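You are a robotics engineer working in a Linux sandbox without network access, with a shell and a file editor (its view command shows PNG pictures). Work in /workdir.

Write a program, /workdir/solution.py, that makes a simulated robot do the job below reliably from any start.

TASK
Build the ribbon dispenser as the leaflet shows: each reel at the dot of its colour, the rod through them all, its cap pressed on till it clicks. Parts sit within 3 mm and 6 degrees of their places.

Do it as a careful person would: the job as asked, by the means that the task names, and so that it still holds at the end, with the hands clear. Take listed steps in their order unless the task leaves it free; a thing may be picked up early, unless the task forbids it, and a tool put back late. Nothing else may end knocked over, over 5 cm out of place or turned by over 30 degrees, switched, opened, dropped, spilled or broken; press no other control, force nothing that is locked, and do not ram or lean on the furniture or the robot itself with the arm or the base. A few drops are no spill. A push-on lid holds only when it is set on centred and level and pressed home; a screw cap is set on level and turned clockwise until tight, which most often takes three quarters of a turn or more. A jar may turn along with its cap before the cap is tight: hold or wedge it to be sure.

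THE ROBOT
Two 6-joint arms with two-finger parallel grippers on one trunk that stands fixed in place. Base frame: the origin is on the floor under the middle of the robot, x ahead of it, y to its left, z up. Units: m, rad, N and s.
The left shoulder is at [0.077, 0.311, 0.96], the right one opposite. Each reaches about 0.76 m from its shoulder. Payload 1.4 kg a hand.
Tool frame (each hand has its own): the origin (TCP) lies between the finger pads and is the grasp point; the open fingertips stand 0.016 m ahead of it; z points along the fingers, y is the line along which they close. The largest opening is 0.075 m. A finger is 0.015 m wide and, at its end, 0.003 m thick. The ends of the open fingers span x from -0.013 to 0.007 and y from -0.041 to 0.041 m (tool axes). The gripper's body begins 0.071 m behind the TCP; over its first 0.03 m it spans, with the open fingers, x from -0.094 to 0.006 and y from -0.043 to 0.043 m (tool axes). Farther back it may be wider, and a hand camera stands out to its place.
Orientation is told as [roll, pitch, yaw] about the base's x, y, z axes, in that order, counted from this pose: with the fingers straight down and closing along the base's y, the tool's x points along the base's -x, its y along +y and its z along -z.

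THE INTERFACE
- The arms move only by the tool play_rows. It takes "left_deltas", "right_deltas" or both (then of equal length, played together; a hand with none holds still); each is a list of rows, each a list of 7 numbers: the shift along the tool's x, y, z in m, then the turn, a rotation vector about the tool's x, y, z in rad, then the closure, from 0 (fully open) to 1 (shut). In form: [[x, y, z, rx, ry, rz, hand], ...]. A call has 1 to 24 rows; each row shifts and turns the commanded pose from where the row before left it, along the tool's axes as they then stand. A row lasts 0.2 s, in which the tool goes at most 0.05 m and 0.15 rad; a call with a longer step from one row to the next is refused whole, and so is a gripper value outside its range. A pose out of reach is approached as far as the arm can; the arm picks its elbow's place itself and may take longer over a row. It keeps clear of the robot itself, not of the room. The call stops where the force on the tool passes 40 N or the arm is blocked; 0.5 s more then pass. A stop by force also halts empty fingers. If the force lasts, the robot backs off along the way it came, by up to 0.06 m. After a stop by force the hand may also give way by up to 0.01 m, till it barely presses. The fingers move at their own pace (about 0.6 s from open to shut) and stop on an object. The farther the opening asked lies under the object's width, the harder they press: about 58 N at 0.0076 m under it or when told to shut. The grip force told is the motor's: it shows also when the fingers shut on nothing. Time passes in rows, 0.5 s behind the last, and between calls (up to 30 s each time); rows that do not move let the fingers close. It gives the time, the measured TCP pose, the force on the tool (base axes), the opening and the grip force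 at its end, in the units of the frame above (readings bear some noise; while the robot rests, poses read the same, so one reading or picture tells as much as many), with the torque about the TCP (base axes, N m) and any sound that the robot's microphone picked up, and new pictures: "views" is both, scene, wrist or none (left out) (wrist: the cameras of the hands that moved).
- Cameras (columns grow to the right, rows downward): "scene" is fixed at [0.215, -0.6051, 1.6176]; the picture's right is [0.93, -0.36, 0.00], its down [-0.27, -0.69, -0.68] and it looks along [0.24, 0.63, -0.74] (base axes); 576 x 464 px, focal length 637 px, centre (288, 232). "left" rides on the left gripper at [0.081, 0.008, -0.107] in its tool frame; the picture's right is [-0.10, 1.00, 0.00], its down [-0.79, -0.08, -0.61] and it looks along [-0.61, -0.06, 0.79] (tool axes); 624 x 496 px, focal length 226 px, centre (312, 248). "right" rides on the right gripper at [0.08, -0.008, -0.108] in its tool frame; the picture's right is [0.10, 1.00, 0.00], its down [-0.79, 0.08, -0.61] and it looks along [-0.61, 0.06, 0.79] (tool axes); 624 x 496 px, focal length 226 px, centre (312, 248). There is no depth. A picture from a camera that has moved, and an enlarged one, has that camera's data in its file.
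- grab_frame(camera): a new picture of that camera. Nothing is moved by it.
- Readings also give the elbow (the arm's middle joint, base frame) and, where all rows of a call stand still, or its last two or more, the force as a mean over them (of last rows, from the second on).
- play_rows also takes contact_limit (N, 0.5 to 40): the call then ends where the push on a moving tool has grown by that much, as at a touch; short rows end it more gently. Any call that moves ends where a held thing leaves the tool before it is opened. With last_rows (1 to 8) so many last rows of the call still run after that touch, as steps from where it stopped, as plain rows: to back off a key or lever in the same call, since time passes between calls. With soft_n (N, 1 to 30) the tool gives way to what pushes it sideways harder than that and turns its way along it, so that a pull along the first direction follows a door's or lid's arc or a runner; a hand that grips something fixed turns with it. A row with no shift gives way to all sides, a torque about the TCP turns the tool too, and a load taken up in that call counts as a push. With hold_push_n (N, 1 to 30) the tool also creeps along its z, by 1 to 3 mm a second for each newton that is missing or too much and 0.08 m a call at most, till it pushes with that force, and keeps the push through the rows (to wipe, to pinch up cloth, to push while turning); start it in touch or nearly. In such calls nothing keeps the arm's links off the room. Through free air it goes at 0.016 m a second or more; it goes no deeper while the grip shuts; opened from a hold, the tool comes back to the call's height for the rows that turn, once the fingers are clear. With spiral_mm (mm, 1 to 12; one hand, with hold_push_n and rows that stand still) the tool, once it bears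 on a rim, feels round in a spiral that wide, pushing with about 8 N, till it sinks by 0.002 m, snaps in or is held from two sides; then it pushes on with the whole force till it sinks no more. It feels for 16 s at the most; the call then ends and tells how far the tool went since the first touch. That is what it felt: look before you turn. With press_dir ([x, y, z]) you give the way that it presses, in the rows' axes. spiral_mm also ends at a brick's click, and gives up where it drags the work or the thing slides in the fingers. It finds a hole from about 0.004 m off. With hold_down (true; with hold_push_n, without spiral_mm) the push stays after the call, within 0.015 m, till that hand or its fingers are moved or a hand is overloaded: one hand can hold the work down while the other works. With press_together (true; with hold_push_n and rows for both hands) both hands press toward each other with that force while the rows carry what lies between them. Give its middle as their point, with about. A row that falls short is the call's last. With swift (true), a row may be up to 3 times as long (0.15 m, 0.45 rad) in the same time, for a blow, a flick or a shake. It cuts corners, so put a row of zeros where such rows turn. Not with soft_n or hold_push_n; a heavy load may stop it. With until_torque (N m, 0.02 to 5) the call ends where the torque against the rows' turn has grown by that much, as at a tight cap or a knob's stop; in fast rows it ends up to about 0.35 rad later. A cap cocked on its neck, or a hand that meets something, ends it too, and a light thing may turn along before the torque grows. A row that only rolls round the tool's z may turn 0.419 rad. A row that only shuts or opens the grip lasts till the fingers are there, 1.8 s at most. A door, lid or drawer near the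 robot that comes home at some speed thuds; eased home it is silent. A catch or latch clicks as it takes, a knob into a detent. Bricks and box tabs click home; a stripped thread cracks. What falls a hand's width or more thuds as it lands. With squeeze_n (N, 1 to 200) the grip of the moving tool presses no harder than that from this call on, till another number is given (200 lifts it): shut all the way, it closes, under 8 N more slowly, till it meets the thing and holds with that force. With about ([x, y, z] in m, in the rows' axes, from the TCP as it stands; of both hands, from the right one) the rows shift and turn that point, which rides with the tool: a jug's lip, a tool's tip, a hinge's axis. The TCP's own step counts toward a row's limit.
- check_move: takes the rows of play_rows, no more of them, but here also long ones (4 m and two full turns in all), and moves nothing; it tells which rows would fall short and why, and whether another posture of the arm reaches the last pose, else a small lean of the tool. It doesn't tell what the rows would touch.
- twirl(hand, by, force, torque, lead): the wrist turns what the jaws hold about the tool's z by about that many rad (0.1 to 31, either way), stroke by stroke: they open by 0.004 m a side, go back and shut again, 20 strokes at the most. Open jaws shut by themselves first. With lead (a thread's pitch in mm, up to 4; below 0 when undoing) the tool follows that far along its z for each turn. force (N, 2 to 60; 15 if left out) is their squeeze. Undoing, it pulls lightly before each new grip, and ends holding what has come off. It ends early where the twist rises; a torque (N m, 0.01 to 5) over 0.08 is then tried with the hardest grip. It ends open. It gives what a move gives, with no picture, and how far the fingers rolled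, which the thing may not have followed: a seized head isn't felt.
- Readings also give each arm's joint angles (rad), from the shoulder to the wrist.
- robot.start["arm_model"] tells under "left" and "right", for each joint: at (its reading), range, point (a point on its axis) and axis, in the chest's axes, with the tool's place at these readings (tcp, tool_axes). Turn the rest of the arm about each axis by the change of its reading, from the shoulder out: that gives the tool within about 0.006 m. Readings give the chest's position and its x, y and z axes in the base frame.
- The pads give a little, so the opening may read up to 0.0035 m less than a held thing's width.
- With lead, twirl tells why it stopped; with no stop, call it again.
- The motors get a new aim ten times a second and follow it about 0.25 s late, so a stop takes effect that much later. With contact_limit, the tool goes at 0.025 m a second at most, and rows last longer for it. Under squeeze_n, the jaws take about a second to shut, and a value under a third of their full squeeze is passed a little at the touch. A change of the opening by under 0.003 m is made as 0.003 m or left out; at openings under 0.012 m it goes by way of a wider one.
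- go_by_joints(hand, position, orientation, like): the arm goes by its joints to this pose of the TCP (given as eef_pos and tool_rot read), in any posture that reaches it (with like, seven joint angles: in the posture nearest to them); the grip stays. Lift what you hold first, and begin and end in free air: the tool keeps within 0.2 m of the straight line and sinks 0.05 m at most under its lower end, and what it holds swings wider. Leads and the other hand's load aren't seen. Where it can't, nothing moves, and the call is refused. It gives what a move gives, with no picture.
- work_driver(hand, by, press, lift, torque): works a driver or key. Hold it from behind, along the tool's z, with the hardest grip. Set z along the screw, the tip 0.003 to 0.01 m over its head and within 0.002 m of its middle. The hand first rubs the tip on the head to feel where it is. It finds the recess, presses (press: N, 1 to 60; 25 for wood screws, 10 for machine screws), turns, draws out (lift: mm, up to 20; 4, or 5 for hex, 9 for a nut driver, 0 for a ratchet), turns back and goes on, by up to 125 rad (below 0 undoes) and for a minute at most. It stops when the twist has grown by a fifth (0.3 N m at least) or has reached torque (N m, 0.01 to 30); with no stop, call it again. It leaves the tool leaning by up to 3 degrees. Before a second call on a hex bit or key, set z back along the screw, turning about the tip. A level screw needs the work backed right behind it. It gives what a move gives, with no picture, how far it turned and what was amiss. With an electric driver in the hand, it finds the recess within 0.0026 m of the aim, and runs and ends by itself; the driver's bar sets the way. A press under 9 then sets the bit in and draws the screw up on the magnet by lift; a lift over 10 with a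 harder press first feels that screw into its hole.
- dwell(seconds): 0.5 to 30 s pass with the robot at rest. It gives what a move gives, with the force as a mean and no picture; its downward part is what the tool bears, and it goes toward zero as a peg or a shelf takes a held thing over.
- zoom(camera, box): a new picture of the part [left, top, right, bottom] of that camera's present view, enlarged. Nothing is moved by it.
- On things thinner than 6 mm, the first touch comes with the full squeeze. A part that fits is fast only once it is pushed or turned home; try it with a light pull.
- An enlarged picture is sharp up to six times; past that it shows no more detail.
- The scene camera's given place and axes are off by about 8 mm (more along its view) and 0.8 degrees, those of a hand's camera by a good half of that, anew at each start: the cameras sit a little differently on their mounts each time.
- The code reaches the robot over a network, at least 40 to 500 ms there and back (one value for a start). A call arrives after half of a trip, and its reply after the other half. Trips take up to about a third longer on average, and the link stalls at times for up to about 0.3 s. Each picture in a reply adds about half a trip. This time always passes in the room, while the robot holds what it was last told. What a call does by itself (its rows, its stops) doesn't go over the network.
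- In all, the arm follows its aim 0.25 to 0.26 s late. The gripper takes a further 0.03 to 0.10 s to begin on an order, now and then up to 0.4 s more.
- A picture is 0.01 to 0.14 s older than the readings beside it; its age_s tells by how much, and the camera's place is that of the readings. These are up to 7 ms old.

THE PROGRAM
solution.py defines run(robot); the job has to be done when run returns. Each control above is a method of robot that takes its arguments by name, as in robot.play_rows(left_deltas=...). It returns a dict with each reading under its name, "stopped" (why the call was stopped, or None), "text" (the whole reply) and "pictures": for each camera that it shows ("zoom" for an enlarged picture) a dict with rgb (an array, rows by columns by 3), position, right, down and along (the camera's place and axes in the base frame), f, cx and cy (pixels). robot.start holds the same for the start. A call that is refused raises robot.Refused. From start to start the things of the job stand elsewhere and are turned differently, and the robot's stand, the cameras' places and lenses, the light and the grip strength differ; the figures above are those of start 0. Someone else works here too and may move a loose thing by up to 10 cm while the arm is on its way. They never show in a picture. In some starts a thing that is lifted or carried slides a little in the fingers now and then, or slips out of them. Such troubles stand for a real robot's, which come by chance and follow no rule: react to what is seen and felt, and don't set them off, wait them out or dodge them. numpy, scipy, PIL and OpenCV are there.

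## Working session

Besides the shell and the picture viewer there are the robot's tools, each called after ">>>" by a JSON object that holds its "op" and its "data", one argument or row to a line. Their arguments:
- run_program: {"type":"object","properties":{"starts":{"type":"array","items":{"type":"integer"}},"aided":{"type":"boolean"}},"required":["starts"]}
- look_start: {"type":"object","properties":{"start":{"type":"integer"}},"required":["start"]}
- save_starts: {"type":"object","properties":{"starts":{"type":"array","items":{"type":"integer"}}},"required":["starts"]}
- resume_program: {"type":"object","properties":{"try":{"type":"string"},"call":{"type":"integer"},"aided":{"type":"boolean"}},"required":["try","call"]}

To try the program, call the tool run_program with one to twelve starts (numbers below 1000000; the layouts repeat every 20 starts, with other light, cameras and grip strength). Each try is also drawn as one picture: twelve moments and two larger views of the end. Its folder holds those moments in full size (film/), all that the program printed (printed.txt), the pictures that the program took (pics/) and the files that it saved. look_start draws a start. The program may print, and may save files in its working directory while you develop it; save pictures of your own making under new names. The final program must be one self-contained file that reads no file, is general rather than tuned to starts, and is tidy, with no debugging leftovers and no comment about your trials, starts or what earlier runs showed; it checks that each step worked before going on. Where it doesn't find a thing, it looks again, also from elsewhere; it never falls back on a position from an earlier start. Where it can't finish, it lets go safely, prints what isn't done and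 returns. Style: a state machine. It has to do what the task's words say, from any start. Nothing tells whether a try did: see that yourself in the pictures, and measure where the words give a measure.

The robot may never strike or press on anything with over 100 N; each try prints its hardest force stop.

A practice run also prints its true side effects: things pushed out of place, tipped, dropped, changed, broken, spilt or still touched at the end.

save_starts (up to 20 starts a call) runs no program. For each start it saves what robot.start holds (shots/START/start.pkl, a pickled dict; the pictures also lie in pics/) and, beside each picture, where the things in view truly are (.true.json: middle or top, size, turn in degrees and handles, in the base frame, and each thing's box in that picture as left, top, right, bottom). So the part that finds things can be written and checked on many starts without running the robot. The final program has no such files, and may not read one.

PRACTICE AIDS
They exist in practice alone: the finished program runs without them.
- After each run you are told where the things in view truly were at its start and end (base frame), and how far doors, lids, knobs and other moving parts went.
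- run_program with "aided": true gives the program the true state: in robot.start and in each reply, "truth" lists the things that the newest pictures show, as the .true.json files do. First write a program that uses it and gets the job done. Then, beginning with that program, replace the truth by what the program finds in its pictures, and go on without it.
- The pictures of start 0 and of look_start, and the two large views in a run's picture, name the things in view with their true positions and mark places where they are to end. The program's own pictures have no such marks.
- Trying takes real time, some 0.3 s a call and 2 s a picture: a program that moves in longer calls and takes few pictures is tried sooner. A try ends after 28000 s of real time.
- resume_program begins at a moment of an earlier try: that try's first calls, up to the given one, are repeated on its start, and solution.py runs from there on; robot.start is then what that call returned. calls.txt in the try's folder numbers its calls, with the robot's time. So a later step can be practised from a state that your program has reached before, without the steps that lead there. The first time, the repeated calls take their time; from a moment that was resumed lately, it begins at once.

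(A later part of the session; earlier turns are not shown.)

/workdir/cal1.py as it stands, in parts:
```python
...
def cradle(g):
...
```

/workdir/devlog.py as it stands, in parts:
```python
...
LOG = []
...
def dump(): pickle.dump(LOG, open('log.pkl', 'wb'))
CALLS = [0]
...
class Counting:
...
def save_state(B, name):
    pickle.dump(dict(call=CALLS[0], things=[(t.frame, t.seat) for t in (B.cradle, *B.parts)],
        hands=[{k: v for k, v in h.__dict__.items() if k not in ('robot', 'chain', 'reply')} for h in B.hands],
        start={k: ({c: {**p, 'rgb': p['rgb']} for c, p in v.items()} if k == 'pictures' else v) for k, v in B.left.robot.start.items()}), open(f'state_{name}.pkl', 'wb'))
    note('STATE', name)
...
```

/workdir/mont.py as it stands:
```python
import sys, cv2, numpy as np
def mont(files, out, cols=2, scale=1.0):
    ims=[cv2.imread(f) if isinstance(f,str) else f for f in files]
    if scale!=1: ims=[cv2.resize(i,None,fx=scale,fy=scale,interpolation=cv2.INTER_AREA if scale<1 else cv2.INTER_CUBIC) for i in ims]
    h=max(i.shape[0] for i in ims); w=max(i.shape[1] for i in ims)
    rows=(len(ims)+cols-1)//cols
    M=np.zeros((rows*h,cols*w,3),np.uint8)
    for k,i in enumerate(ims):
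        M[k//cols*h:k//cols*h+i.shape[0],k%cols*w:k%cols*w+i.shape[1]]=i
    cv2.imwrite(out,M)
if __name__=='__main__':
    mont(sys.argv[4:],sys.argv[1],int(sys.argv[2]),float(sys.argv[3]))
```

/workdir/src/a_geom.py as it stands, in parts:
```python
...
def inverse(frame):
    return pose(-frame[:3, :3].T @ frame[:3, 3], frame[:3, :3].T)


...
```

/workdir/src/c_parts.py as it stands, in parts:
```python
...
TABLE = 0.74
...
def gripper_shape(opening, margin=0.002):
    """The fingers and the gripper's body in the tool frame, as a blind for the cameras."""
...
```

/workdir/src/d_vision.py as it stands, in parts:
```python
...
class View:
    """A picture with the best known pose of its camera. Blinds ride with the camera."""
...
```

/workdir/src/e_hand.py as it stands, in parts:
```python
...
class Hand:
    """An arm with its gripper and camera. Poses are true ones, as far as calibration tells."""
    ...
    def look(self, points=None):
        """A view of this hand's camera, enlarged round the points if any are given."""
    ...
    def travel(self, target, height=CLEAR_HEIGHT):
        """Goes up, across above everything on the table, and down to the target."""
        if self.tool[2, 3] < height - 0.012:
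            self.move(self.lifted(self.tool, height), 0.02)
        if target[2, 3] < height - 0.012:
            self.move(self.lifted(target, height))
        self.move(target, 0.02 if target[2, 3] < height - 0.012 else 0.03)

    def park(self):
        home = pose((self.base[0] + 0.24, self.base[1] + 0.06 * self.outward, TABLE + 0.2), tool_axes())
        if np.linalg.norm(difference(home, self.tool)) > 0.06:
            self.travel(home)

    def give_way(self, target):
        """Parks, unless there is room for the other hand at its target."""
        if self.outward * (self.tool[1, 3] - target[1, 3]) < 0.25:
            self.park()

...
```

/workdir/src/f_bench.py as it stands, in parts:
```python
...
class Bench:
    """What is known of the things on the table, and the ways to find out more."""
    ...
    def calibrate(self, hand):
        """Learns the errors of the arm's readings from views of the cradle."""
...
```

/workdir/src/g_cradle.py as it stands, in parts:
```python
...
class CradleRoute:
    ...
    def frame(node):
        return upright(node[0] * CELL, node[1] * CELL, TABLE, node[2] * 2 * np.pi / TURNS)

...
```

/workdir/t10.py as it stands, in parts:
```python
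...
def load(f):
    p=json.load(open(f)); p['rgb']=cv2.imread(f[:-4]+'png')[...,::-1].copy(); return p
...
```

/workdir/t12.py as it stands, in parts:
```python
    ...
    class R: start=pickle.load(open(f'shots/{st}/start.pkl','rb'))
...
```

```bash
cd /workdir; cat src/e_hand.py
```

```text
# ---------------------------------------------------------------- the hands

FULL_OPENING = 0.075
CLEAR_HEIGHT = TABLE + 0.125
MOVING_JOINTS = [0, 1, 3, 4, 5, 6]
ELBOW_UP = np.array([0.0, 0.5, 1.5, 0.9, 1.57, 0.0])
DOWN = np.diag([-1.0, 1.0, -1.0])
# How far each joint's command must lead before the joint follows, and the spread of its play.
FRICTION_LEAD = np.array([0.003, 0.015, 0.007, 0.006, 0.005, 0.005])
JOINT_PLAY = np.array([0.002, 0.003, 0.003, 0.004, 0.003, 0.003])


class Setback(Exception):
    """A step did not work out as planned."""


def tool_axes(yaw=0.0, pitch=0.0, roll=0.0):
    """Fingers down, tipped away from the hand's camera by pitch, and turned by yaw."""
    return rotation(Z * yaw) @ rotation(-Y * pitch) @ rotation(X * roll) @ DOWN


class Chain:
    """The kinematics of an arm."""

    def __init__(self, model, chest):
        self.zero, self.limits = (np.array(model[key])[MOVING_JOINTS] for key in ("at", "range"))
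        self.points = place(chest, model["point"])[MOVING_JOINTS]
        self.axes = unit(np.array(model["axis"]) @ chest[:3, :3].T)[MOVING_JOINTS]
        self.tool = chest @ pose(model["tcp"], orthonormal(np.transpose(model["tool_axes"])))

    def forward(self, joints):
        """The tool's pose, and how each joint nudges it."""
        frame, points, axes = np.eye(4), [], []
        for point, axis, angle in zip(self.points, self.axes, joints - self.zero):
            points.append(place(frame, point))
            axes.append(frame[:3, :3] @ axis)
            turn = rotation(axis * angle)
            frame = frame @ pose(point - turn @ point, turn)
        frame = frame @ self.tool
        return frame, np.c_[np.cross(axes, frame[:3, 3] - points), axes].T

    def solve(self, target, joints):
        for _ in range(25):
            frame, rates = self.forward(joints)
            error = difference(target, frame)
            if np.abs(error).max() < 1e-6:
                return joints
            step = np.linalg.solve(rates.T @ rates + 1e-6 * np.eye(6), rates.T @ error)
            joints = joints + step * min(1.0, 0.5 / np.abs(step).max())
        return None


class Hand:
    """An arm with its gripper and camera. Poses are true ones, as far as calibration tells."""

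    def __init__(self, robot, side):
        start = robot.start
        self.robot, self.side = robot, side
        self.outward = 1 if side == "left" else -1
        self.chain = Chain(start["arm_model"][side],
                           pose(start["chest position"], np.transpose(start["chest axes"])))
        self.base = self.chain.points[0]
        self.errors = np.zeros(15)  # of the six joint readings, the arm's place and the camera's mount
        self.doubt = np.diag([0.05, 0.02, 0.025, 0.06, 0.04, 0.05, 0.025, 0.025, 0.006,
                              0.005, 0.005, 0.005, 0.007, 0.007, 0.007]) ** 2
        self.friction = FRICTION_LEAD
        self.note(start)
        self.command = self.chain.forward(self.joints)[0]
        self.closure = 1 - min(1.0, self.opening / FULL_OPENING)
        picture = start["pictures"][side]
        self.white = white_point(picture["rgb"])
        self.told_mount = inverse(self.command) @ picture_frame(picture)

    def note(self, reply):
        self.reply = reply
        axes = Rotation.from_euler("xyz", reply[self.side + "_tool_rot"]).as_matrix() @ DOWN
        self.joints = np.array(reply[self.side + "_joint angles"])[MOVING_JOINTS]
        self.note_pose(pose(reply[self.side + "_eef_pos"], axes))
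        self.opening = reply[self.side + "_grip_width"]
        self.force = np.array(reply[self.side + "_wrist_force"])

    def note_pose(self, reading):
        joints = self.chain.solve(reading, self.joints)
        if joints is not None:
            self.joints = joints

    # -- calibration

    def tool_at(self, joints):
        frame, rates = self.chain.forward(joints + self.errors[:6])
        return shifted(frame, self.errors[6:9]), rates

    @property
    def tool(self):
        return self.tool_at(self.joints)[0]

    @property
    def mount(self):
        return nudged(self.told_mount, self.errors[9:])

    def joints_for(self, target):
        """The joint readings that put the tool there, or None where it is out of reach."""
        way = target[:3, 3] - self.base
        bearing = np.arctan2(way[1], way[0])
        guess = ELBOW_UP + (-bearing, 0, 0, 0, 0, wrapped(heading(target) - bearing))
        joints = self.chain.solve(shifted(target, -self.errors[6:9]), guess)
        return None if joints is None else joints - self.errors[:6]

    def leeway(self, target):
        """How far (rad) the joints stay from their limits with the tool there."""
        joints = self.joints_for(target)
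        if joints is None:
            return -1.0
        low, high = self.chain.limits.T
        return min((joints - low - (0, 0, 0.5, 0, 0, 0)).min(), (high - joints - (0, 0, 0, 0.1, 0, 0)).min())

    def rates_at(self, point):
        """How each of the errors nudges a frame that rides with the camera at this point."""
        tool, arm = self.tool_at(self.joints)
        mount = np.kron(np.eye(2), tool[:3, :3])
        for rates, origin in ((arm, tool), (mount, tool @ self.mount)):
            rates[:3] += np.cross(rates[3:].T, point - origin[:3, 3]).T
        return np.c_[arm, np.eye(6)[:, :3], mount]

    def learn(self, sighting, truth, own=False):
        """Corrects the calibration by a sighting of a thing whose pose is known, unless they disagree.

        Of the hand's own fingers, only the camera's mount can be learnt."""
        rates, error = self.rates_at(sighting.frame[:3, 3]), difference(truth, sighting.frame)
        rates[:, :9] *= not own
        noise = rates[:, :6] * JOINT_PLAY ** 2 @ rates[:, :6].T + 4 * np.linalg.inv(sighting.weight)
        weight = np.linalg.inv(rates @ self.doubt @ rates.T + noise)
        if sighting.score < SURE or error @ weight @ error > 40:
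            return False
        gain = self.doubt @ rates.T @ weight
        self.errors = self.errors + gain @ error
        self.doubt = self.doubt - gain @ rates @ self.doubt
        return True

    def learn_mount(self):
        """Measures where the camera sits, from how it sees the fingers."""
        view = self.look(place(self.tool, lattice((-0.04, 0.01, 2), (-0.06, 0.06, 2), (-0.04, 0.02, 2))))
        view.blinds = ()
        sighting = locate(finger_outline(self.opening), self.tool, [0.006] * 3 + [0.03] * 3, [view], reach=0.012)
        note("fingers", round(sighting.score, 2), mm(difference(sighting.frame, self.tool)))
        return sighting.score > 0.8 and self.learn(sighting, self.tool, own=True)

    # -- seeing

    def look(self, points=None):
        """A view of this hand's camera, enlarged round the points if any are given."""
        if points is None:
            picture = self.robot.grab_frame(camera=self.side)["pictures"][self.side]
            self.white = white_point(picture["rgb"])
        else:
            picture = self.robot.zoom(camera=self.side, box=self.box_round(points))["pictures"]["zoom"]
        self.note_pose(picture_frame(picture) @ inverse(self.told_mount))
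        return View(picture, self.tool @ self.mount, self.white,
                    [(gripper_shape(self.opening), inverse(self.mount))])

    def box_round(self, points):
        whole = self.robot.start["pictures"][self.side]
        size = np.array(whole["rgb"].shape[1::-1])
        local = place(inverse(self.tool @ self.mount), points)
        pixels = np.clip(size / 2 + whole["f"] * local[:, :2] / np.maximum(local[:, 2:], 0.01), 0, size)
        half = size / 2 * np.clip(((np.ptp(pixels, axis=0) + 16) / size).max(), 0.2, 1.0)
        middle = np.clip((pixels.min(0) + pixels.max(0)) / 2, half, size - half)
        return [float(value) for value in (*(middle - half), *(middle + half))]

    # -- moving

    def play(self, commands, **options):
        """Sends the tool through these commanded poses, one a row."""
        rows = []
        for command in commands:
            step, self.command = inverse(self.command) @ command, command
            rows.append([*map(float, (*step[:3, 3], *rotation_vector(step[:3, :3]), self.closure))])
        for first in range(0, len(rows), 24):
            self.note(self.robot.play_rows(**{self.side + "_deltas": rows[first:first + 24]}, **options))
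            if self.reply["stopped"]:
                self.command = self.chain.forward(self.joints)[0]
                break
        return self.reply["stopped"]

    def steer(self, goal, pace=0.03, free=True, **options):
        """Takes the joints to these readings, with commands that lead by the joints' friction.

        After a move in free air, what it missed by corrects the leads and the believed command."""
        way = np.tanh((goal - self.joints) / 0.003)
        far = np.abs(goal - self.joints) > 0.015
        lead = self.friction * way
        start, end = (self.chain.forward(joints + lead)[0] for joints in (self.joints, goal))
        stopped = self.play([*line(self.command, start, 0.04), *line(start, end, pace)], **options)
        if free and not stopped:
            miss = np.clip(self.joints - goal, -0.02, 0.02)
            self.friction = np.clip(self.friction - 0.2 * miss * way * far, 0.0, 0.03)
            self.command = self.chain.forward(goal + lead + np.where(far, 0.3, 0.6) * miss)[0]
        return stopped

    def move(self, target, pace=0.03, **options):
        goal = self.joints_for(target)
        if goal is None:
            raise Setback(f"the {self.side} hand cannot reach its goal")
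        return self.steer(goal, pace, **options)

    def settle(self, target, tolerance=0.001, point=(0, 0, 0), tries=6):
        """Brings the tool to the target, most exactly at this point of the tool frame."""
        spot = pose(point)
        for _ in range(tries):
            error = difference(target @ spot, self.tool @ spot)
            if np.linalg.norm(error[:3] / tolerance) < 1 and np.linalg.norm(error[3:]) < 0.015:
                return True
            rates = self.rates_at(place(self.tool, point))[:, :6]
            free = np.abs(np.linalg.solve(rates, error)) > (0, 0, 0, 0.008, 0.006, 0.005)
            scale = np.array([1, 1, 1, 0.03, 0.03, 0.03])
            step = np.zeros(6)
            step[free] = np.linalg.lstsq(rates[:, free] * scale[:, None], error * scale, rcond=None)[0]
            self.steer(self.joints + step, 0.01)
        return False

    def relax(self):
        """Takes the command back to where the arm is, so that it no longer pushes."""
        self.steer(self.joints, free=False)

    def lifted(self, frame, height):
        """The frame raised to this height at least, and drawn in toward the arm's base if need be."""
        raised = shifted(frame, Z * max(0.0, height - frame[2, 3]))
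        inward = unit((self.base - frame[:3, 3]) * (1, 1, 0))
        for way in np.arange(0, 0.2, 0.01):
            if self.leeway(shifted(raised, inward * way)) > 0:
                return shifted(raised, inward * way)
        return raised

    def travel(self, target, height=CLEAR_HEIGHT):
        """Goes up, across above everything on the table, and down to the target."""
        if self.tool[2, 3] < height - 0.012:
            self.move(self.lifted(self.tool, height), 0.02)
        if target[2, 3] < height - 0.012:
            self.move(self.lifted(target, height))
        self.move(target, 0.02 if target[2, 3] < height - 0.012 else 0.03)

    def park(self):
        home = pose((self.base[0] + 0.24, self.base[1] + 0.06 * self.outward, TABLE + 0.2), tool_axes())
        if np.linalg.norm(difference(home, self.tool)) > 0.06:
            self.travel(home)

    def give_way(self, target):
        """Parks, unless there is room for the other hand at its target."""
        if self.outward * (self.tool[1, 3] - target[1, 3]) < 0.25:
            self.park()

    def vantage(self, point, distance, yaw=0.0, pitch=0.0, roll=0.0):
        """A pose from which the camera sees the point above the fingers, tipped more if need be."""
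        ahead = self.mount[:3, 3] + distance * unit(np.array([-0.2, 0.0, 1.0]))
        for tipped in np.arange(pitch, 1.0, 0.05):
            axes = tool_axes(yaw, tipped, roll)
            if self.leeway(pose(point - axes @ ahead, axes)) > 0.03:
                return pose(point - axes @ ahead, axes)
        return None

    def set_opening(self, opening, **options):
        self.closure = float(np.clip(1 - opening / FULL_OPENING, 0, 1))
        self.play([self.command], **options)

    def grip(self, width, squeeze=200):
        """Shuts the fingers and tells whether they hold something of this width."""
        self.set_opening(0.0, squeeze_n=squeeze)
        return self.holds(width)

    def holds(self, width):
        return width - 0.0042 < self.opening < width + 0.002


def line(start, end, pace):
    """Poses from start (left out) to end, at most pace (m) apart."""
    step = difference(end, start)
    count = int(np.ceil(max(np.linalg.norm(step[:3]) / pace, np.linalg.norm(step[3:]) / (3 * pace), 1e-6)))
    return [nudged(start, step * k / count) for k in range(1, count + 1)]
```

```bash
cd /workdir; cat src/f_bench.py src/g_cradle.py; cat devlog.py dev.py e6.py build.sh
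```

```text
# ---------------------------------------------------------------- the bench

STANDING = (0.008, 0.008, 0.003, 0.008, 0.008, 0.15)  # the spread of a thing's pose on the table


class Thing:
    """A loose part. Its frame is None while it is not known where it is."""

    def __init__(self, name, shape, height, turn=np.pi, step=np.pi / 12):
        self.name, self.shape = name, shape
        self.rests = [upright(0, 0, TABLE + height, yaw) for yaw in np.arange(0, turn - 1e-6, step)]
        self.frame = None
        self.seat = None  # its pose in the cradle, once it is there


def levelled(frame, rests):
    """The frame as it would be if it rested exactly on the table."""
    return upright(*frame[:2, 3], rests[0][2, 3], heading(frame))


class Bench:
    """What is known of the things on the table, and the ways to find out more."""

    def __init__(self, robot):
        self.left, self.right = self.hands = Hand(robot, "left"), Hand(robot, "right")
        board = plate_shape("brown", BOARD_HEIGHT, BOARD_THICKNESS, 0.0052)
        divider = plate_shape("tan", DIVIDER_HEIGHT, DIVIDER_THICKNESS, 0.0067)
        self.cradle = Thing("cradle", cradle_shape(), 0.0, 2 * np.pi, np.pi / 18)
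        self.boards = [Thing("end board", board, HOLE_HEIGHT) for _ in range(2)]
        self.dividers = [Thing("divider", divider, HOLE_HEIGHT) for _ in range(5)]
        self.reels = [Thing(colour + " reel", reel_shape(colour), REEL_RADIUS) for colour in REEL_COLOURS]
        self.rod = Thing("rod", rod_shape(), ROD_REST_HEIGHT, 2 * np.pi, np.pi / 45)
        self.cap = Thing("cap", cap_shape(), CAP_RADIUS)
        self.parts = [self.rod, *self.reels, *self.boards, *self.dividers, self.cap]

    def other(self, hand):
        return self.right if hand is self.left else self.left

    def bodies(self, *without):
        """The shapes and poses of the things whose places are known."""
        return [(thing.shape, thing.frame if thing.seat is None else self.cradle.frame @ thing.seat)
                for thing in (self.cradle, *self.parts) if thing.frame is not None and thing not in without]

    def discover_cradle(self, hand):
        """Searches the table for the cradle, from one place after another."""
        for x, y in ((0.48, 0.03), (0.38, 0.0), (0.6, 0.0), (0.48, 0.15), (0.48, -0.12)):
            vantage = hand.vantage(np.array([x, y, TABLE]), 0.38, -0.3 * hand.outward)
            if vantage is not None:
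                hand.travel(vantage)
                spread = [0.02] * 3 + [0.06, 0.06, 0.2]
                for sighting in search(self.cradle.shape, self.cradle.rests, spread, hand.look(), []):
                    return sighting
        raise Setback("the cradle is not to be seen")

    def calibrate(self, hand):
        """Learns the errors of the arm's readings from views of the cradle."""
        cradle, sighting = self.cradle, self.discover_cradle(hand)
        if cradle.frame is None:
            cradle.frame = upright(*sighting.frame[:2, 3], TABLE, heading(sighting.frame))
        hand.learn(sighting, cradle.frame)
        views = ((0.30, -0.3, 0.0, 0.0), (0.24, 0.4, 0.1, 0.0), (0.26, -1.2, 0.3, 0.0), (0.23, 0.0, 0.6, 0.0),
                 (0.30, -0.3, 0.1, -0.5), (0.22, -0.8, 0.0, 0.3), (0.21, 0.0, 0.1, 0.0))
        mounted, learnt = False, 0
        for distance, yaw, pitch, roll in views:
            vantage = hand.vantage(cradle.frame[:3, 3] + 0.02 * Z, distance, yaw * hand.outward, pitch,
                                   roll * hand.outward)
            if vantage is not None:
                hand.travel(vantage)
                mounted = mounted or hand.learn_mount()
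                sighting = locate(cradle.shape, cradle.frame, [0.01] * 3 + [0.04] * 3, [hand.look()], reach=0.02)
                note(hand.side, round(sighting.score, 2), mm(difference(sighting.frame, cradle.frame)))
                learnt += hand.learn(sighting, cradle.frame)
        note(learnt, mm(hand.errors), mm(np.sqrt(np.diag(hand.doubt))))

    def inspect(self, hand, thing, spread=STANDING, reach=0.012):
        """Takes a close look at the thing where it was last seen, and tells whether it is there."""
        box = place(thing.frame, list(itertools.product(*np.transpose(thing.shape.bounds) + (-reach, reach))))
        view, others = hand.look(box), self.bodies(thing)
        sighting = locate(thing.shape, levelled(thing.frame, thing.rests), spread, [view], others, reach)
        note("inspect", thing.name, round(sighting.score, 2), sighting.count, mm(difference(sighting.frame, thing.frame)))
        show(thing.name.replace(" ", "_"), view, [(thing.shape, sighting.frame)], others)
        if sighting.score > SURE and sighting.count > 30:
            thing.frame = sighting.frame
        return thing.frame is sighting.frame

    def pick_out(self, views):
        """Looks for the missing parts in the last view, and believes what another view bears out."""
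        missing = [thing for thing in self.parts if thing.frame is None]
        for shape in dict.fromkeys(thing.shape for thing in missing):
            if shape is self.cap.shape and self.rod.frame is None:
                continue  # the rod's head looks like the cap
            alike = [thing for thing in missing if thing.shape is shape]
            for sighting in search(shape, alike[0].rests, STANDING, views[-1], self.bodies(), len(alike)):
                others, inside = self.bodies(), place(sighting.frame, shape.inside)
                seconds = (locate(shape, sighting.frame, STANDING, [view], others, 0.008) for view in views[-2::-1]
                           if view.sees(inside, others).mean() > 0.7)
                if gap(inside, others) > 0.002 and any(second.score > SURE for second in seconds):
                    thing = alike.pop()
                    thing.frame = sighting.frame
                    note("found", thing.name, round(sighting.score, 2), sighting.count, mm(thing.frame[:3, 3]), round(np.degrees(heading(thing.frame))))
        show("survey", views[-1], self.bodies())

    def survey(self):
        """Looks over the table until the places of all the parts are known."""
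        middle = self.cradle.frame[0, 3]
        spots = [(-0.1, 0.14), (-0.1, 0.3), (-0.1, -0.08), (-0.1, -0.24), (0.02, -0.16), (0.02, 0.2),
                 (-0.2, 0.05), (-0.2, -0.25), (-0.2, 0.28), (0.02, -0.34), (0.02, 0.38), (0.08, 0.02)]
        views = []
        for ahead, y in spots:
            if all(thing.frame is not None for thing in self.parts):
                return
            hand, other = self.hands if y > 0 else self.hands[::-1]
            vantage = hand.vantage(np.array([middle + ahead, y, TABLE]), 0.28)
            if vantage is not None:
                other.give_way(vantage)
                hand.travel(vantage)
                views.append(hand.look())
                self.pick_out(views)
        missing = [thing.name for thing in self.parts if thing.frame is None]
        if missing:
            raise Setback("not to be seen: " + ", ".join(missing))


# ---------------------------------------------------------------- turning the cradle

END_WALL, END_WALL_THICKNESS = 0.1156, 0.0117
WALL_OPENING = 0.026
CELL, TURNS = 0.01, 48


class CradleRoute:
    """A way to drag the cradle by its end walls until its dots face the robot, within reach of both arms.

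    A node is the cradle's x and y in cells and its heading in parts of a full turn."""

    def __init__(self, bench):
        self.others = bench.bodies(bench.cradle)
        self.outline = np.array(lattice((-CRADLE_HALF_WIDTH, CRADLE_HALF_WIDTH, 9),
                                        (-CRADLE_HALF_LENGTH, CRADLE_HALF_LENGTH, 25), (0.018, 0.018, 1)))
        stocked = [frame[0, 3] for _, frame in self.others]
        self.near = min(stocked) - 0.03
        self.far = max(max(stocked) + 0.1, place(bench.cradle.frame, self.outline)[:, 0].max())
        self.grips = []
        for hand, end, yaw, pitch in itertools.product(bench.hands, (-1, 1), (0, np.pi), (0.0, 0.3, 0.6)):
            fingertips = pose((0, end * END_WALL, 0.0175), tool_axes(yaw, pitch))
            self.grips.append((hand, fingertips @ pose((0, 0, -0.016))))
        frame = bench.cradle.frame
        self.start = (*map(round, frame[:2, 3] / CELL), round(heading(frame) / (2 * np.pi) * TURNS) % TURNS)
        self.goal = min(itertools.product(range(36, 66), range(-12, 13), (0,)),
                        key=lambda node: np.hypot(node[0] - 36, 0.5 * node[1]) + 1000 * max(0, 0.03 - self.room(node)))

    @staticmethod
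    def frame(node):
        return upright(node[0] * CELL, node[1] * CELL, TABLE, node[2] * 2 * np.pi / TURNS)

    @functools.cache
    def room(self, node):
        """How far the cradle stays from the other things and from the unknown parts of the table."""
        points = place(self.frame(node), self.outline)
        return min(gap(points, self.others), points[:, 0].min() - self.near, self.far + 0.018 - points[:, 0].max())

    def can_hold(self, node, index):
        hand, grip = self.grips[index]
        tool = self.frame(node) @ grip
        return (hand.leeway(shifted(tool, 0.02 * Z)) > 0.02
                and gap(place(tool, gripper_points(WALL_OPENING)), self.others) > 0.007)

    def first_stroke(self):
        """The hand, its grip and the cradle's poses for the first stroke of the cheapest route."""
        def estimate(node):
            turn = min(node[2], TURNS - node[2])
            return 2 * (1.5 * turn + abs(node[0] - self.goal[0]) + abs(node[1] - self.goal[1]))

        free = -1
        queue, seen = [(0.0, 0.0, ((self.start, free),))], set()
        while queue and len(seen) < 40000:
            _, cost, path = heapq.heappop(queue)
            node, grip = path[-1]
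            if path[-1] in seen:
                continue
            seen.add(path[-1])
            if grip != free and not self.can_hold(node, grip):
                continue
            if node == self.goal:
                stroke = list(itertools.takewhile(lambda state: state[1] != free, path[1:]))
                note("route", len(seen), [(a, b) for a, b in path if b == free], node, len(path))
                return (*self.grips[stroke[0][1]], [self.frame(node) for node, _ in stroke])
            if grip == free:
                moves = [(node, index, 1.0) for index in range(len(self.grips))]
            else:
                moves = [(node, free, 15.0)]
                for step, price in zip(np.r_[np.eye(3), -np.eye(3)].astype(int), (1, 1, 1.5) * 2):
                    after = (node[0] + step[0], node[1] + step[1], (node[2] + step[2]) % TURNS)
                    if self.room(after) > min(0.006, self.room(node)):
                        moves.append((after, grip, price + 1000 * max(0, 0.018 - self.room(after))))
            for after, held, price in moves:
                heapq.heappush(queue, (cost + price + estimate(after), cost + price, (*path, (after, held))))
        raise Setback("there is no room to turn the cradle")


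def drag_cradle(bench, hand, grip, frames):
    """Takes the cradle by an end wall and drags it through the frames."""
    cradle = bench.cradle
    hand.set_opening(WALL_OPENING)
    bench.other(hand).park()
    hand.travel(hand.lifted(cradle.frame @ grip, TABLE + 0.07))
    if not bench.inspect(hand, cradle):
        raise Setback("the cradle is not where it was")
    hand.move(shifted(cradle.frame @ grip, 0.017 * Z), 0.01)
    hand.settle(shifted(cradle.frame @ grip, 0.017 * Z), 0.002)
    hand.move(cradle.frame @ grip, 0.006)
    hand.settle(cradle.frame @ grip, 0.002, tries=2)
    held = inverse(hand.tool) @ cradle.frame
    if hand.grip(END_WALL_THICKNESS):
        for frame in frames[1:] + frames[-1:]:
            hand.move(shifted(frame @ inverse(held), 0.003 * Z), 0.008)
            note("drag", mm(difference(hand.tool @ held, frame)), hand.opening, hand.force)
            if not hand.holds(END_WALL_THICKNESS):
                break
        cradle.frame = levelled(hand.tool @ held, cradle.rests)
        hand.relax()
    hand.set_opening(WALL_OPENING)
    hand.move(shifted(hand.tool, 0.02 * Z), 0.008)
    hand.travel(hand.vantage(cradle.frame[:3, 3], 0.24))
    if not bench.inspect(hand, cradle, reach=0.025):
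        raise Setback("the cradle is not where it was put")


# ---- dev helpers
import pickle, time, traceback
np.set_printoptions(precision=2, suppress=True, linewidth=200)
LOG = []
SHOWN = [0]
def show(name, v, bodies, others=()):
    im = v.rgb[..., ::-1].copy()
    for j, (sh, T) in enumerate(bodies):
        for p in visible_edges(sh, T, v, [b for i, b in enumerate(bodies) if i != j] + list(others))[1]:
            cv2.circle(im, tuple(int(a) for a in np.round(p)), 1, [(0, 255, 0), (255, 0, 255), (255, 255, 0)][j % 3], -1)
    SHOWN[0] += 1
    cv2.imwrite(f"ov{SHOWN[0]:03d}_{name}.jpg", im)
def mm(a): return (np.asarray(a) * 1e3).round(1)
def dump(): pickle.dump(LOG, open('log.pkl', 'wb'))
CALLS = [0]
def note(*a):
    with open('notes.txt', 'a') as f: print(f'[{CALLS[0]}]', *a, file=f)
class Counting:
    def __init__(s, robot): s.robot, s.start, s.Refused = robot, robot.start, robot.Refused
    def __getattr__(s, name):
        def call(**kw):
            CALLS[0] += 1
            r = getattr(s.robot, name)(**kw)
            if r.get('stopped') or 'short' in r['text'] or r.get('sound') or r.get('sounds'): note('REPLY', name, r['text'][:400].replace('\n', ' | '))
            return r
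        return call
def save_state(B, name):
    pickle.dump(dict(call=CALLS[0], things=[(t.frame, t.seat) for t in (B.cradle, *B.parts)],
        hands=[{k: v for k, v in h.__dict__.items() if k not in ('robot', 'chain', 'reply')} for h in B.hands],
        start={k: ({c: {**p, 'rgb': p['rgb']} for c, p in v.items()} if k == 'pictures' else v) for k, v in B.left.robot.start.items()}), open(f'state_{name}.pkl', 'wb'))
    note('STATE', name)
def load_state(robot, path):
    d = pickle.load(open(path, 'rb')); now = robot.start; robot.start = d['start']; B = Bench(robot); CALLS[0] = d['call']
    for t, (f, s) in zip((B.cradle, *B.parts), d['things']): t.frame, t.seat = f, s
    for h, v in zip(B.hands, d['hands']): h.__dict__.update(v)
    return B
import glob,pickle,sys,time
for f in sorted(glob.glob('/workdir/src/[a-y]_*.py')): exec(compile(open(f).read(),f,'exec'))
from mont import mont
np.set_printoptions(precision=2,suppress=True,linewidth=200)
def overlay(v,bodies,others=(),k=2,crop=None):
    im=cv2.resize(v.rgb[...,::-1],None,fx=k,fy=k,interpolation=cv2.INTER_CUBIC)
    for j,(sh,T) in enumerate(bodies):
        for p in visible_edges(sh,T,v,[b for i,b in enumerate(bodies) if i!=j]+list(others))[1]: cv2.circle(im,tuple(np.round((p+0.5)*k-0.5).astype(int)),1,[(0,255,0),(255,0,255),(255,255,0)][j%3],-1)
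    return im if crop is None else im[crop[1]*k:crop[3]*k,crop[0]*k:crop[2]*k]
def rpy2R(r): return Rotation.from_euler('xyz',r).as_matrix()@np.diag([-1.,1,-1])

def note(*a): print(*a)
def mm(a): return (np.asarray(a)*1e3).round(1)
def show(*a,**k): pass
def run(robot):
    robot=Counting(robot); B=Bench(robot); L,R=B.hands
    for h in B.hands: h.park()
    B.calibrate(R); R.park(); B.calibrate(L); B.survey()
    for k in range(6):
        r=CradleRoute(B); d=difference(B.cradle.frame,r.frame(r.goal)); note('cradle off',mm(d))
        if np.linalg.norm(d[:2])<0.015 and abs(d[5])<0.08: break
        drag_cradle(B,*r.first_stroke())
    for h in B.hands: h.park()
    save_state(B,'turned'); print(k,mm(d),CALLS)
#!/bin/bash
# build.sh [experiment file]
cd /workdir; if [ -n "$1" ]; then cat src/[a-y]_*.py devlog.py "$@" > solution.py; else cat src/*.py > solution.py; fi; python3 -c "import ast;ast.parse(open('solution.py').read())"
```

```bash
cd /workdir; ls runs; for s in 0 18 3; do echo == $s; ls runs/009_start$s; cut -c1-220 runs/009_start$s/notes.txt; done
```

```text
002_start0
003_start10
004_start10
005_start10
006_start10
007_start10
008_start0
008_start18
008_start3
009_start0
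009_start18
009_start3
== 0
calls.txt
film
film.png
notes.txt
ov001_survey.jpg
ov002_survey.jpg
ov003_survey.jpg
ov004_survey.jpg
ov005_survey.jpg
ov006_survey.jpg
ov007_survey.jpg
ov008_survey.jpg
ov009_survey.jpg
ov010_survey.jpg
ov011_survey.jpg
ov012_survey.jpg
pics
printed.txt
solution.py
[6] fingers 0.97 [-8.1 -1.   0.1 -1.6 -3.2 -0.5]
[7] right 0.84 [ -0.5   0.6   1.5  -4.4  -2.5 -12.6]
[9] right 0.81 [  0.2   4.    5.4   3.7 -12.2   0.6]
[11] right 0.86 [-2.9  0.5 -1.   1.2 11.3  2.8]
[13] right 0.81 [-0.   1.5  1.3  3.2 -1.   1. ]
[15] right 0.86 [-1.1  1.2 -1.2  3.5  4.   3.5]
[17] right 0.8 [-0.6  0.9  1.2  0.8  1.3  0.3]
[19] right 0.82 [ 2.2 -1.9  2.   2.1 -1.5 -6.1]
[19] 7 [-16.4   4.6  -4.8  11.5 -62.2  -8.9   7.9 -10.4  -1.8  -7.7  -1.5   3.8  -1.4   2.3   3.7] [ 6.5 10.7 18.7 13.4  3.6  6.9  2.6  3.1  3.9  0.3  0.7  0.3  3.   2.5  4.3]
[25] fingers 0.97 [-2.2  4.  -2.8 -2.3  1.7  6.3]
[26] left 0.89 [  3.3  -2.7   3.4 -11.9  -4.1   3.8]
[28] left 0.86 [ -2.1  -3.    2.   -8.6 -10.3  -5.8]
[30] left 0.89 [ 0.4 -0.3  0.8 -4.8 12.1 -2.5]
[32] left 0.85 [-2.8 -0.4 -0.  -3.9 -1.7 -1.4]
[34] left 0.89 [ 1.2  0.4  0.1 -5.4  2.1 -2.2]
[36] left 0.87 [ 0.6 -1.9  1.4  0.7  1.1 -1.9]
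[38] left 0.89 [ 3.3  0.6  1.3 -1.  -0.4  4. ]
[38] 7 [  1.4  13.3 -20.  101.2  -2.6 -92.8  23.1  -5.4  -5.2  -5.5  -2.6  -2.   -1.3  -0.8   6.2] [ 7.   9.9 15.5 12.3  3.8  7.2  2.5  3.3  3.9  0.2  0.7  0.3  3.1  2.3  4.4]
[42] found rod 0.86 152 [460.   48.3 749.4] 0
[42] found red reel 0.72 186 [553.7 300.  765.2] 0
[42] found orange reel 0.81 209 [459.9 238.7 766.1] 0
[42] found yellow reel 0.71 186 [553.9 361.4 766.2] 0
[42] found green reel 0.86 209 [460.1 361.7 767.3] 0
[42] found blue reel 0.81 211 [553.4 238.7 766.4] 0
[42] found purple reel 0.82 184 [461.1 300.3 762.5] 0
[42] found end board 0.85 112 [ 644.9 -144.7  764.8] -2
[44] found end board 0.76 139 [649.1 240.3 762.6] 2
[44] found divider 0.91 127 [ 559.6 -232.8  762.4] 0
[44] found divider 0.83 127 [ 559.  -176.8  763.3] 0
[44] found divider 0.88 129 [ 462.6 -146.9  763.3] 1
[44] found cap 0.96 51 [ 649.4 -236.4  744.9] 1
[57] found divider 0.68 110 [ 552.  -170.1  766.8] 3
== 18
calls.txt
film
film.png
notes.txt
ov001_survey.jpg
ov002_survey.jpg
ov003_survey.jpg
ov004_survey.jpg
ov005_survey.jpg
ov006_survey.jpg
ov007_survey.jpg
ov008_survey.jpg
ov009_survey.jpg
ov010_survey.jpg
ov011_survey.jpg
ov012_survey.jpg
pics
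printed.txt
solution.py
[8] fingers 0.99 [-0.3 -6.9  2.2 -0.4  3.  -7.6]
[9] right 0.91 [-4.6  4.9  2.4  2.6  3.   0.2]
[11] right 0.89 [ 0.4  0.6  2.6  8.7 -8.5  7.8]
[13] right 0.89 [ 0.  -0.4 -0.3 -1.5  7.4 -3.5]
[15] right 0.87 [-0.6  0.8  1.2  4.6  1.2 -0.1]
[17] right 0.92 [-0.9 -0.4 -1.5  0.4  8.7  0.6]
[19] right 0.87 [-0.1  0.2  2.3  6.8 -1.2  2.5]
[21] right 0.87 [ 1.4 -1.1  1.6  2.5  1.  -3.5]
[21] 7 [-61.6   1.9  -2.5 -17.5  -3.4 -61.8 -26.    8.5  -2.6  -0.9   6.6   3.7   1.6  -2.   -2.4] [ 7.5  9.7 14.3 11.8  3.5  7.7  2.9  3.1  3.8  0.3  0.7  0.3  2.8  2.6  4.4]
[26] fingers 0.91 [-3.  -4.9 -1.2 -0.4 -0.9 13.5]
[27] left 0.88 [-2.2  0.2 -0.1 -9.6  4.6  3.8]
[29] left 0.84 [-1.7  2.2  0.2  2.8  4.8  5.1]
[31] left 0.81 [  0.2  -3.9   0.8   7.  -11.8  -4.4]
[33] left 0.79 [ 0.1 -0.7  1.1 -5.7  4.6  2.7]
[35] left 0.87 [-0.9  0.4 -0.2  4.7 -2.  -0.8]
[37] left 0.8 [-2.1  1.3  0.9  0.2  8.2 -1.1]
[39] left 0.84 [ 0.7  0.9  1.  -7.5  2.4  3.6]
[39] 7 [61.1 -4.8  4.2 14.1  7.2  8.5 20.2  6.8 -2.8 -2.1  5.2 -1.6 -4.6  1.5  4.6] [ 8.8  7.6 11.5  9.6  4.7  9.2  2.5  3.2  2.7  0.3  0.8  0.4  3.1  3.   4.6]
[43] found red reel 0.6 208 [359.3 244.1 767.4] 174
[43] found orange reel 0.7 210 [263.8 187.6 764.2] -3
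[43] found yellow reel 0.66 172 [363.8 304.4 767.5] -2
[43] found green reel 0.62 177 [271.4 309.8 765.1] -4
[43] found blue reel 0.63 206 [357.2 182.2 764.6] -3
[43] found purple reel 0.71 211 [267.7 249.  764.5] -4
[45] found end board 0.87 141 [449.7 175.2 759.6] -3
[45] found end board 0.7 141 [440.5 166.  767.9] 173
[45] found divider 0.71 82 [253.8   3.2 767.8] 89
[47] found divider 0.8 129 [ 329.9 -289.7  761.9] -4
[47] found divider 0.66 124 [250.7 -75.1 765.5] 86
[47] found divider 0.84 129 [ 332.7 -234.2  763.2] 176
[56] found divider 0.84 129 [ 239.6 -196.2  762.5] -3
== 3
calls.txt
film
film.png
notes.txt
ov001_survey.jpg
ov002_survey.jpg
ov003_survey.jpg
ov004_survey.jpg
ov005_survey.jpg
ov006_survey.jpg
ov007_survey.jpg
ov008_survey.jpg
ov009_survey.jpg
ov010_survey.jpg
ov011_survey.jpg
ov012_survey.jpg
pics
printed.txt
solution.py
[6] fingers 0.6 [ -4.5   1.   -1.1  -0.2  12.2 -20.8]
[7] right 0.83 [ 1.4 -4.4  2.   0.9  9.6 -6.7]
[9] fingers 0.65 [-5.1 -2.2 -2.5 10.  22.1 31.8]
[10] right 0.88 [-2.9  9.1 -0.7  4.2  0.   1.6]
[12] fingers 0.99 [-3.3 -2.6  1.8  0.2  0.9 -2.3]
[13] right 0.87 [-1.5  0.9  0.2 -3.8  3.9 -0.3]
[15] right 0.8 [-0.4  1.   1.2  4.2  3.6  0.7]
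[17] right 0.89 [-0.4  0.2 -0.8 -0.6 -3.2  0.7]
[19] right 0.82 [-0.3  1.7  1.5  1.   2.1  1.1]
[21] right 0.78 [ 1.8 -1.9  1.1  3.6  4.9 -5.3]
[21] 7 [ 31.   -1.3  -1.4  -4.4  37.2  17.1 -12.1  -7.6  -2.3  -7.2   1.1   9.2   0.4  -4.4  -1.1] [ 6.9  9.9 15.6 12.5  4.   7.4  2.8  3.1  3.9  0.3  0.7  0.3  2.9  2.7  4.5]
[26] fingers 0.98 [-2.1  3.4  1.8 -2.6 10.  13.4]
[27] left 0.9 [ 0.3 -0.8  2.2 -5.1  6.7  0.1]
[29] left 0.84 [-0.8 -1.6  1.7 -3.8 -2.  -3.7]
[31] left 0.84 [-1.6 -0.4  0.1  2.7  6.5  0.5]
[33] left 0.84 [ 0.1 -1.5  2.2 -7.2 -1.6 -0.8]
[35] left 0.87 [-0.7 -0.5 -1.7 -3.   5.3 -3.5]
[37] left 0.84 [-0.5 -1.2  1.4  0.9  0.3 -1.9]
[39] left 0.86 [ 1.1  1.6  1.5 -2.5  3.   2.2]
[39] 7 [-17.3   2.7  -3.7  26.8   7.1 -16.4 -16.9  -6.8  -2.3  -1.3  -2.9   2.9  -5.4  -6.9   7.7] [ 8.3  9.7 12.5  9.8  4.   8.7  2.5  3.9  3.5  0.3  0.7  0.3  3.   2.5  4.5]
[43] found rod 0.84 130 [337.9  51.9 749.5] 1
[43] found red reel 0.65 186 [427.3 305.1 763.8] 1
[43] found yellow reel 0.74 210 [424.9 366.2 766.8] 1
[43] found blue reel 0.73 210 [428.2 243.7 764.3] 1
[45] found end board 0.79 141 [519.2 248.2 761.3] 3
[45] found end board 0.7 126 [ 529.4 -138.6  761.4] 1
[45] found divider 0.81 129 [ 438.7 -171.3  763.5] 1
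[45] found cap 1.0 50 [ 530.8 -229.1  744.6] 3
[47] found divider 0.97 99 [ 339.5 -144.4  764.6] 1
[47] found divider 0.83 129 [ 437.2 -227.2  765.1] 2
[54] found orange reel 0.83 207 [332.1 235.7 766.4] 1
[54] found purple reel 0.62 196 [330.7 296.5 766.7] 1
[58] found divider 0.68 95 [ 432.3 -154.4  768.4] 174
```

```bash
cd /workdir; python3 mont.py v/a.png 3 1.0 runs/009_start18/ov00[1-6]_survey.jpg; python3 mont.py v/b.png 3 1.0 runs/009_start3/ov00[1-6]_survey.jpg; ls runs/009_start18/pics | head -80 | tr '\n' ' '
```

```text
000_left.json 000_left.png 000_right.json 000_right.png 000_scene.json 000_scene.png 005_right.json 005_right.png 008_right.json 008_right.png 010_zoom.json 010_zoom.png 011_right.json 011_right.png 014_right.json 014_right.png 016_right.json 016_right.png 019_right.json 019_right.png 022_right.json 022_right.png 024_right.json 024_right.png 027_right.json 027_right.png 031_left.json 031_left.png 033_zoom.json 033_zoom.png 034_left.json 034_left.png 037_left.json 037_left.png 039_left.json 039_left.png 042_left.json 042_left.png 045_left.json 045_left.png 047_left.json 047_left.png 050_left.json 050_left.png 052_left.json 052_left.png 055_left.json 055_left.png 058_right.json 058_right.png 060_right.json 060_right.png 063_right.json 063_right.png 065_left.json 065_left.png 069_left.json 069_left.png 072_right.json 072_right.png 074_left.json 074_left.png 077_right.json 077_right.png 079_left.json 079_left.png 082_left.json 082_left.png 
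```

View /workdir/v/a.png

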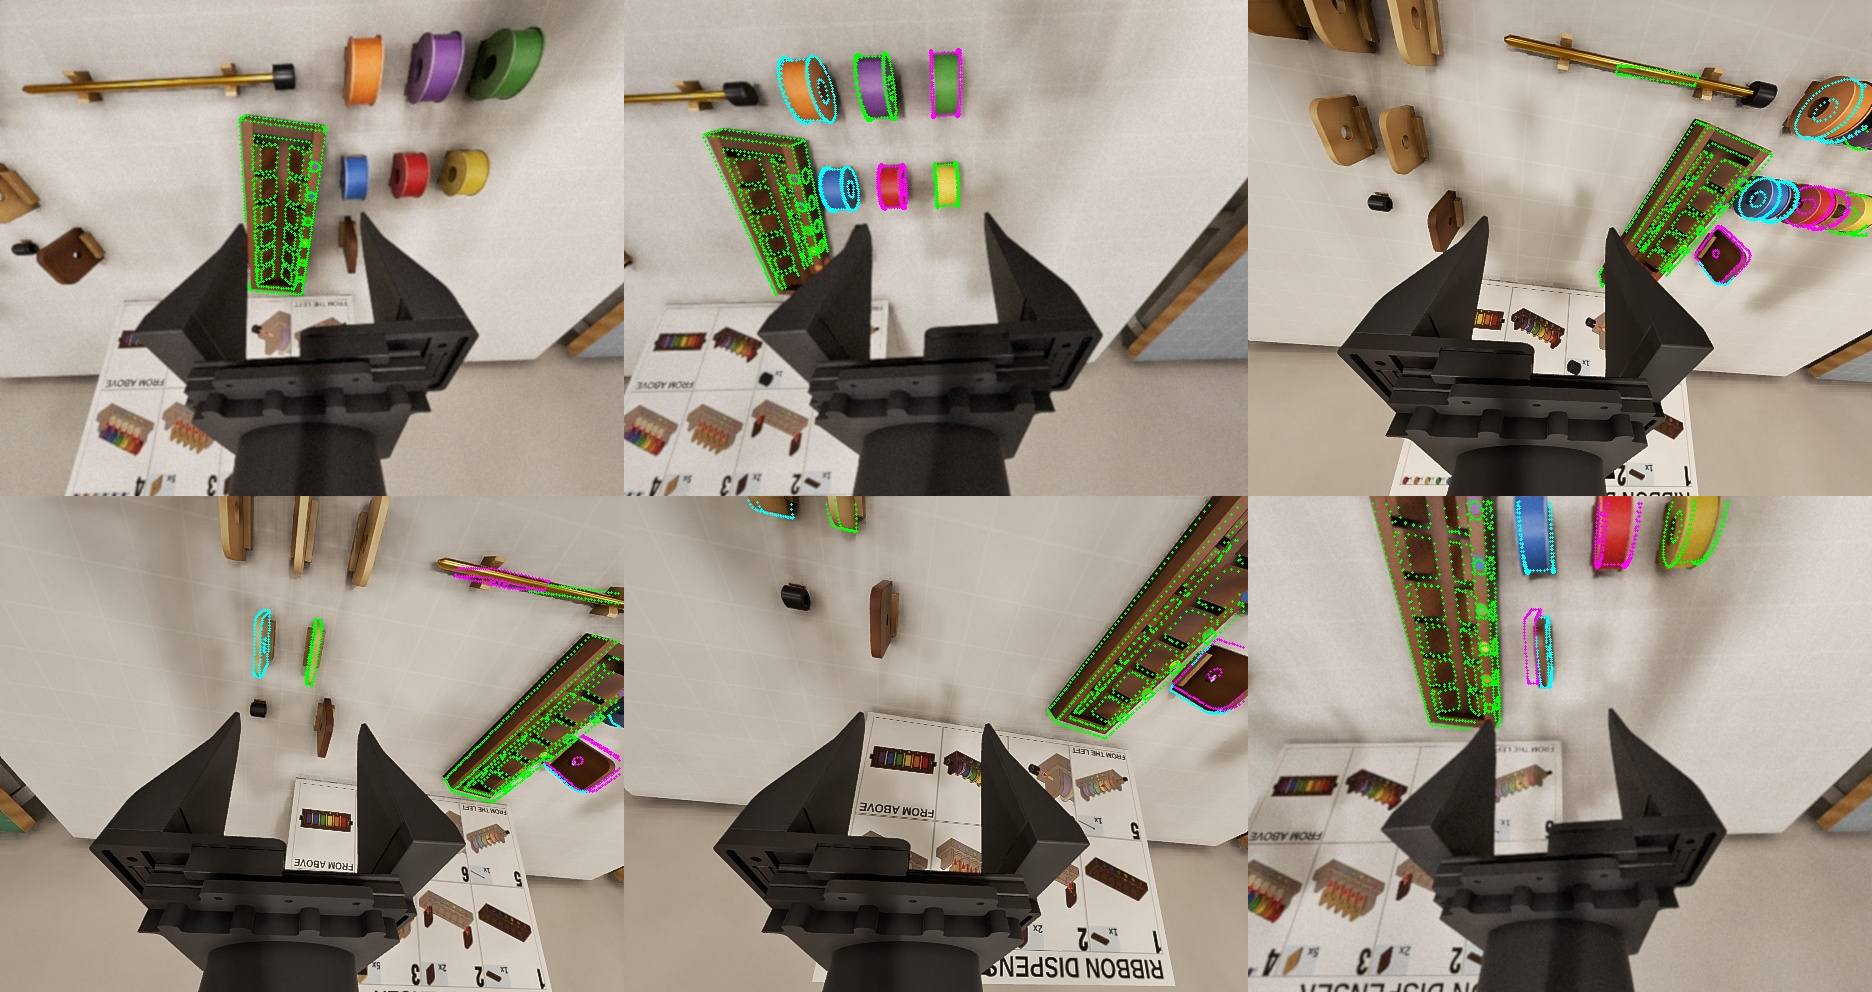

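```bash
cd /workdir; cat >> devlog.py <<'EOF'
_look = Hand.look
def _logged(self, points=None):
    v = _look(self, points)
    if RECORD[0]: LOG.append(dict(side=self.side, call=CALLS[0], tag=RECORD[0], picture=dict(rgb=v.rgb, f=v.focal, cx=v.centre[0] + .5, cy=v.centre[1] + .5), frame=v.frame, white=v.white, opening=self.opening, mount=self.mount, tool=self.tool, joints=self.joints))
    return v
RECORD = [None]
Hand.look = _logged
EOF
cat >> dev.py <<'EOF'
def logview(e): return View(e['picture'],e['frame'],e['white'],[(gripper_shape(e['opening']),inverse(e['mount']))])
EOF
cat > e7.py <<'EOF'
def run(robot):
    robot=Counting(robot); B=Bench(robot); L,R=B.hands
    for h in B.hands: h.park()
    RECORD[0]='cal'
    B.calibrate(R); R.park(); B.calibrate(L)
    RECORD[0]='survey'
    middle = B.cradle.frame[0, 3]
    spots = [(-0.1, 0.3), (-0.1, 0.12), (-0.03, 0.2), (-0.1, -0.08), (-0.1, -0.26), (-0.03, -0.18),
                 (-0.18, -0.2), (-0.18, 0.22)]
    for ahead, y in spots:
        hand, other = B.hands if y > 0 else B.hands[::-1]
        vantage = hand.vantage(np.array([middle + ahead, y, TABLE]), 0.28)
        if vantage is not None:
            other.give_way(vantage); hand.travel(vantage); hand.look()
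    for h in B.hands: h.park()
    save_state(B,'surveyed'); dump()
EOF
./build.sh e7.py; cat t12.py; python3 - <<'EOF'
import json
d=json.load(open('/workdir/shots/0/pics/000_scene.true.json')) if __import__('os').path.exists('/workdir/shots/0/pics/000_scene.true.json') else None
import glob
print(glob.glob('/workdir/shots/0/*'), glob.glob('/workdir/shots/0/*/*'))
EOF
```

```text
from dev import *
import json
def truebench(st):
    class R: start=pickle.load(open(f'shots/{st}/start.pkl','rb'))
    B=Bench(R); T={}
    for f in glob.glob(f'shots/{st}/pics/*.true.json'):
        for t in json.load(open(f))['things']: T[t['name']]=t
    x0,y0=T['reel rod']['centre'][:2]; y0-=.005; c=T['dispenser cradle']
    B.cradle.frame=upright(*c['centre'][:2],TABLE,np.radians(c['yaw']+90))
    P=[(0,.005),(.095,.252),(0,.19),(.095,.314),(0,.314),(.095,.19),(0,.252),(.185,.19),(.185,-.19),(0,-.19),(0,-.245),(0,-.3),(.095,-.22),(.095,-.275),(.185,-.28)]
    for t,(dx,dy) in zip(B.parts,P): t.frame=shifted(t.rests[0],(x0+dx,y0+dy,0))
    return B
if __name__=='__main__':
  for st in range(20):
    B=truebench(st); t=time.time(); r=CradleRoute(B); print(st,end=' ')
    try: h,g,fr=r.first_stroke(); print('    ',h.side,len(fr),round(time.time()-t,1),'min room',mm(min(gap(place(f,r.outline),r.others) for f in fr)))
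    except Setback as e: print(e,time.time()-t)
['/workdir/shots/0/start.pkl', '/workdir/shots/0/pics'] ['/workdir/shots/0/pics/000_scene.png', '/workdir/shots/0/pics/000_left.json', '/workdir/shots/0/pics/000_left.png', '/workdir/shots/0/pics/000_scene.json', '/workdir/shots/0/pics/000_scene.true.json', '/workdir/shots/0/pics/000_right.true.json', '/workdir/shots/0/pics/000_right.png', '/workdir/shots/0/pics/000_left.true.json', '/workdir/shots/0/pics/000_right.json']
```

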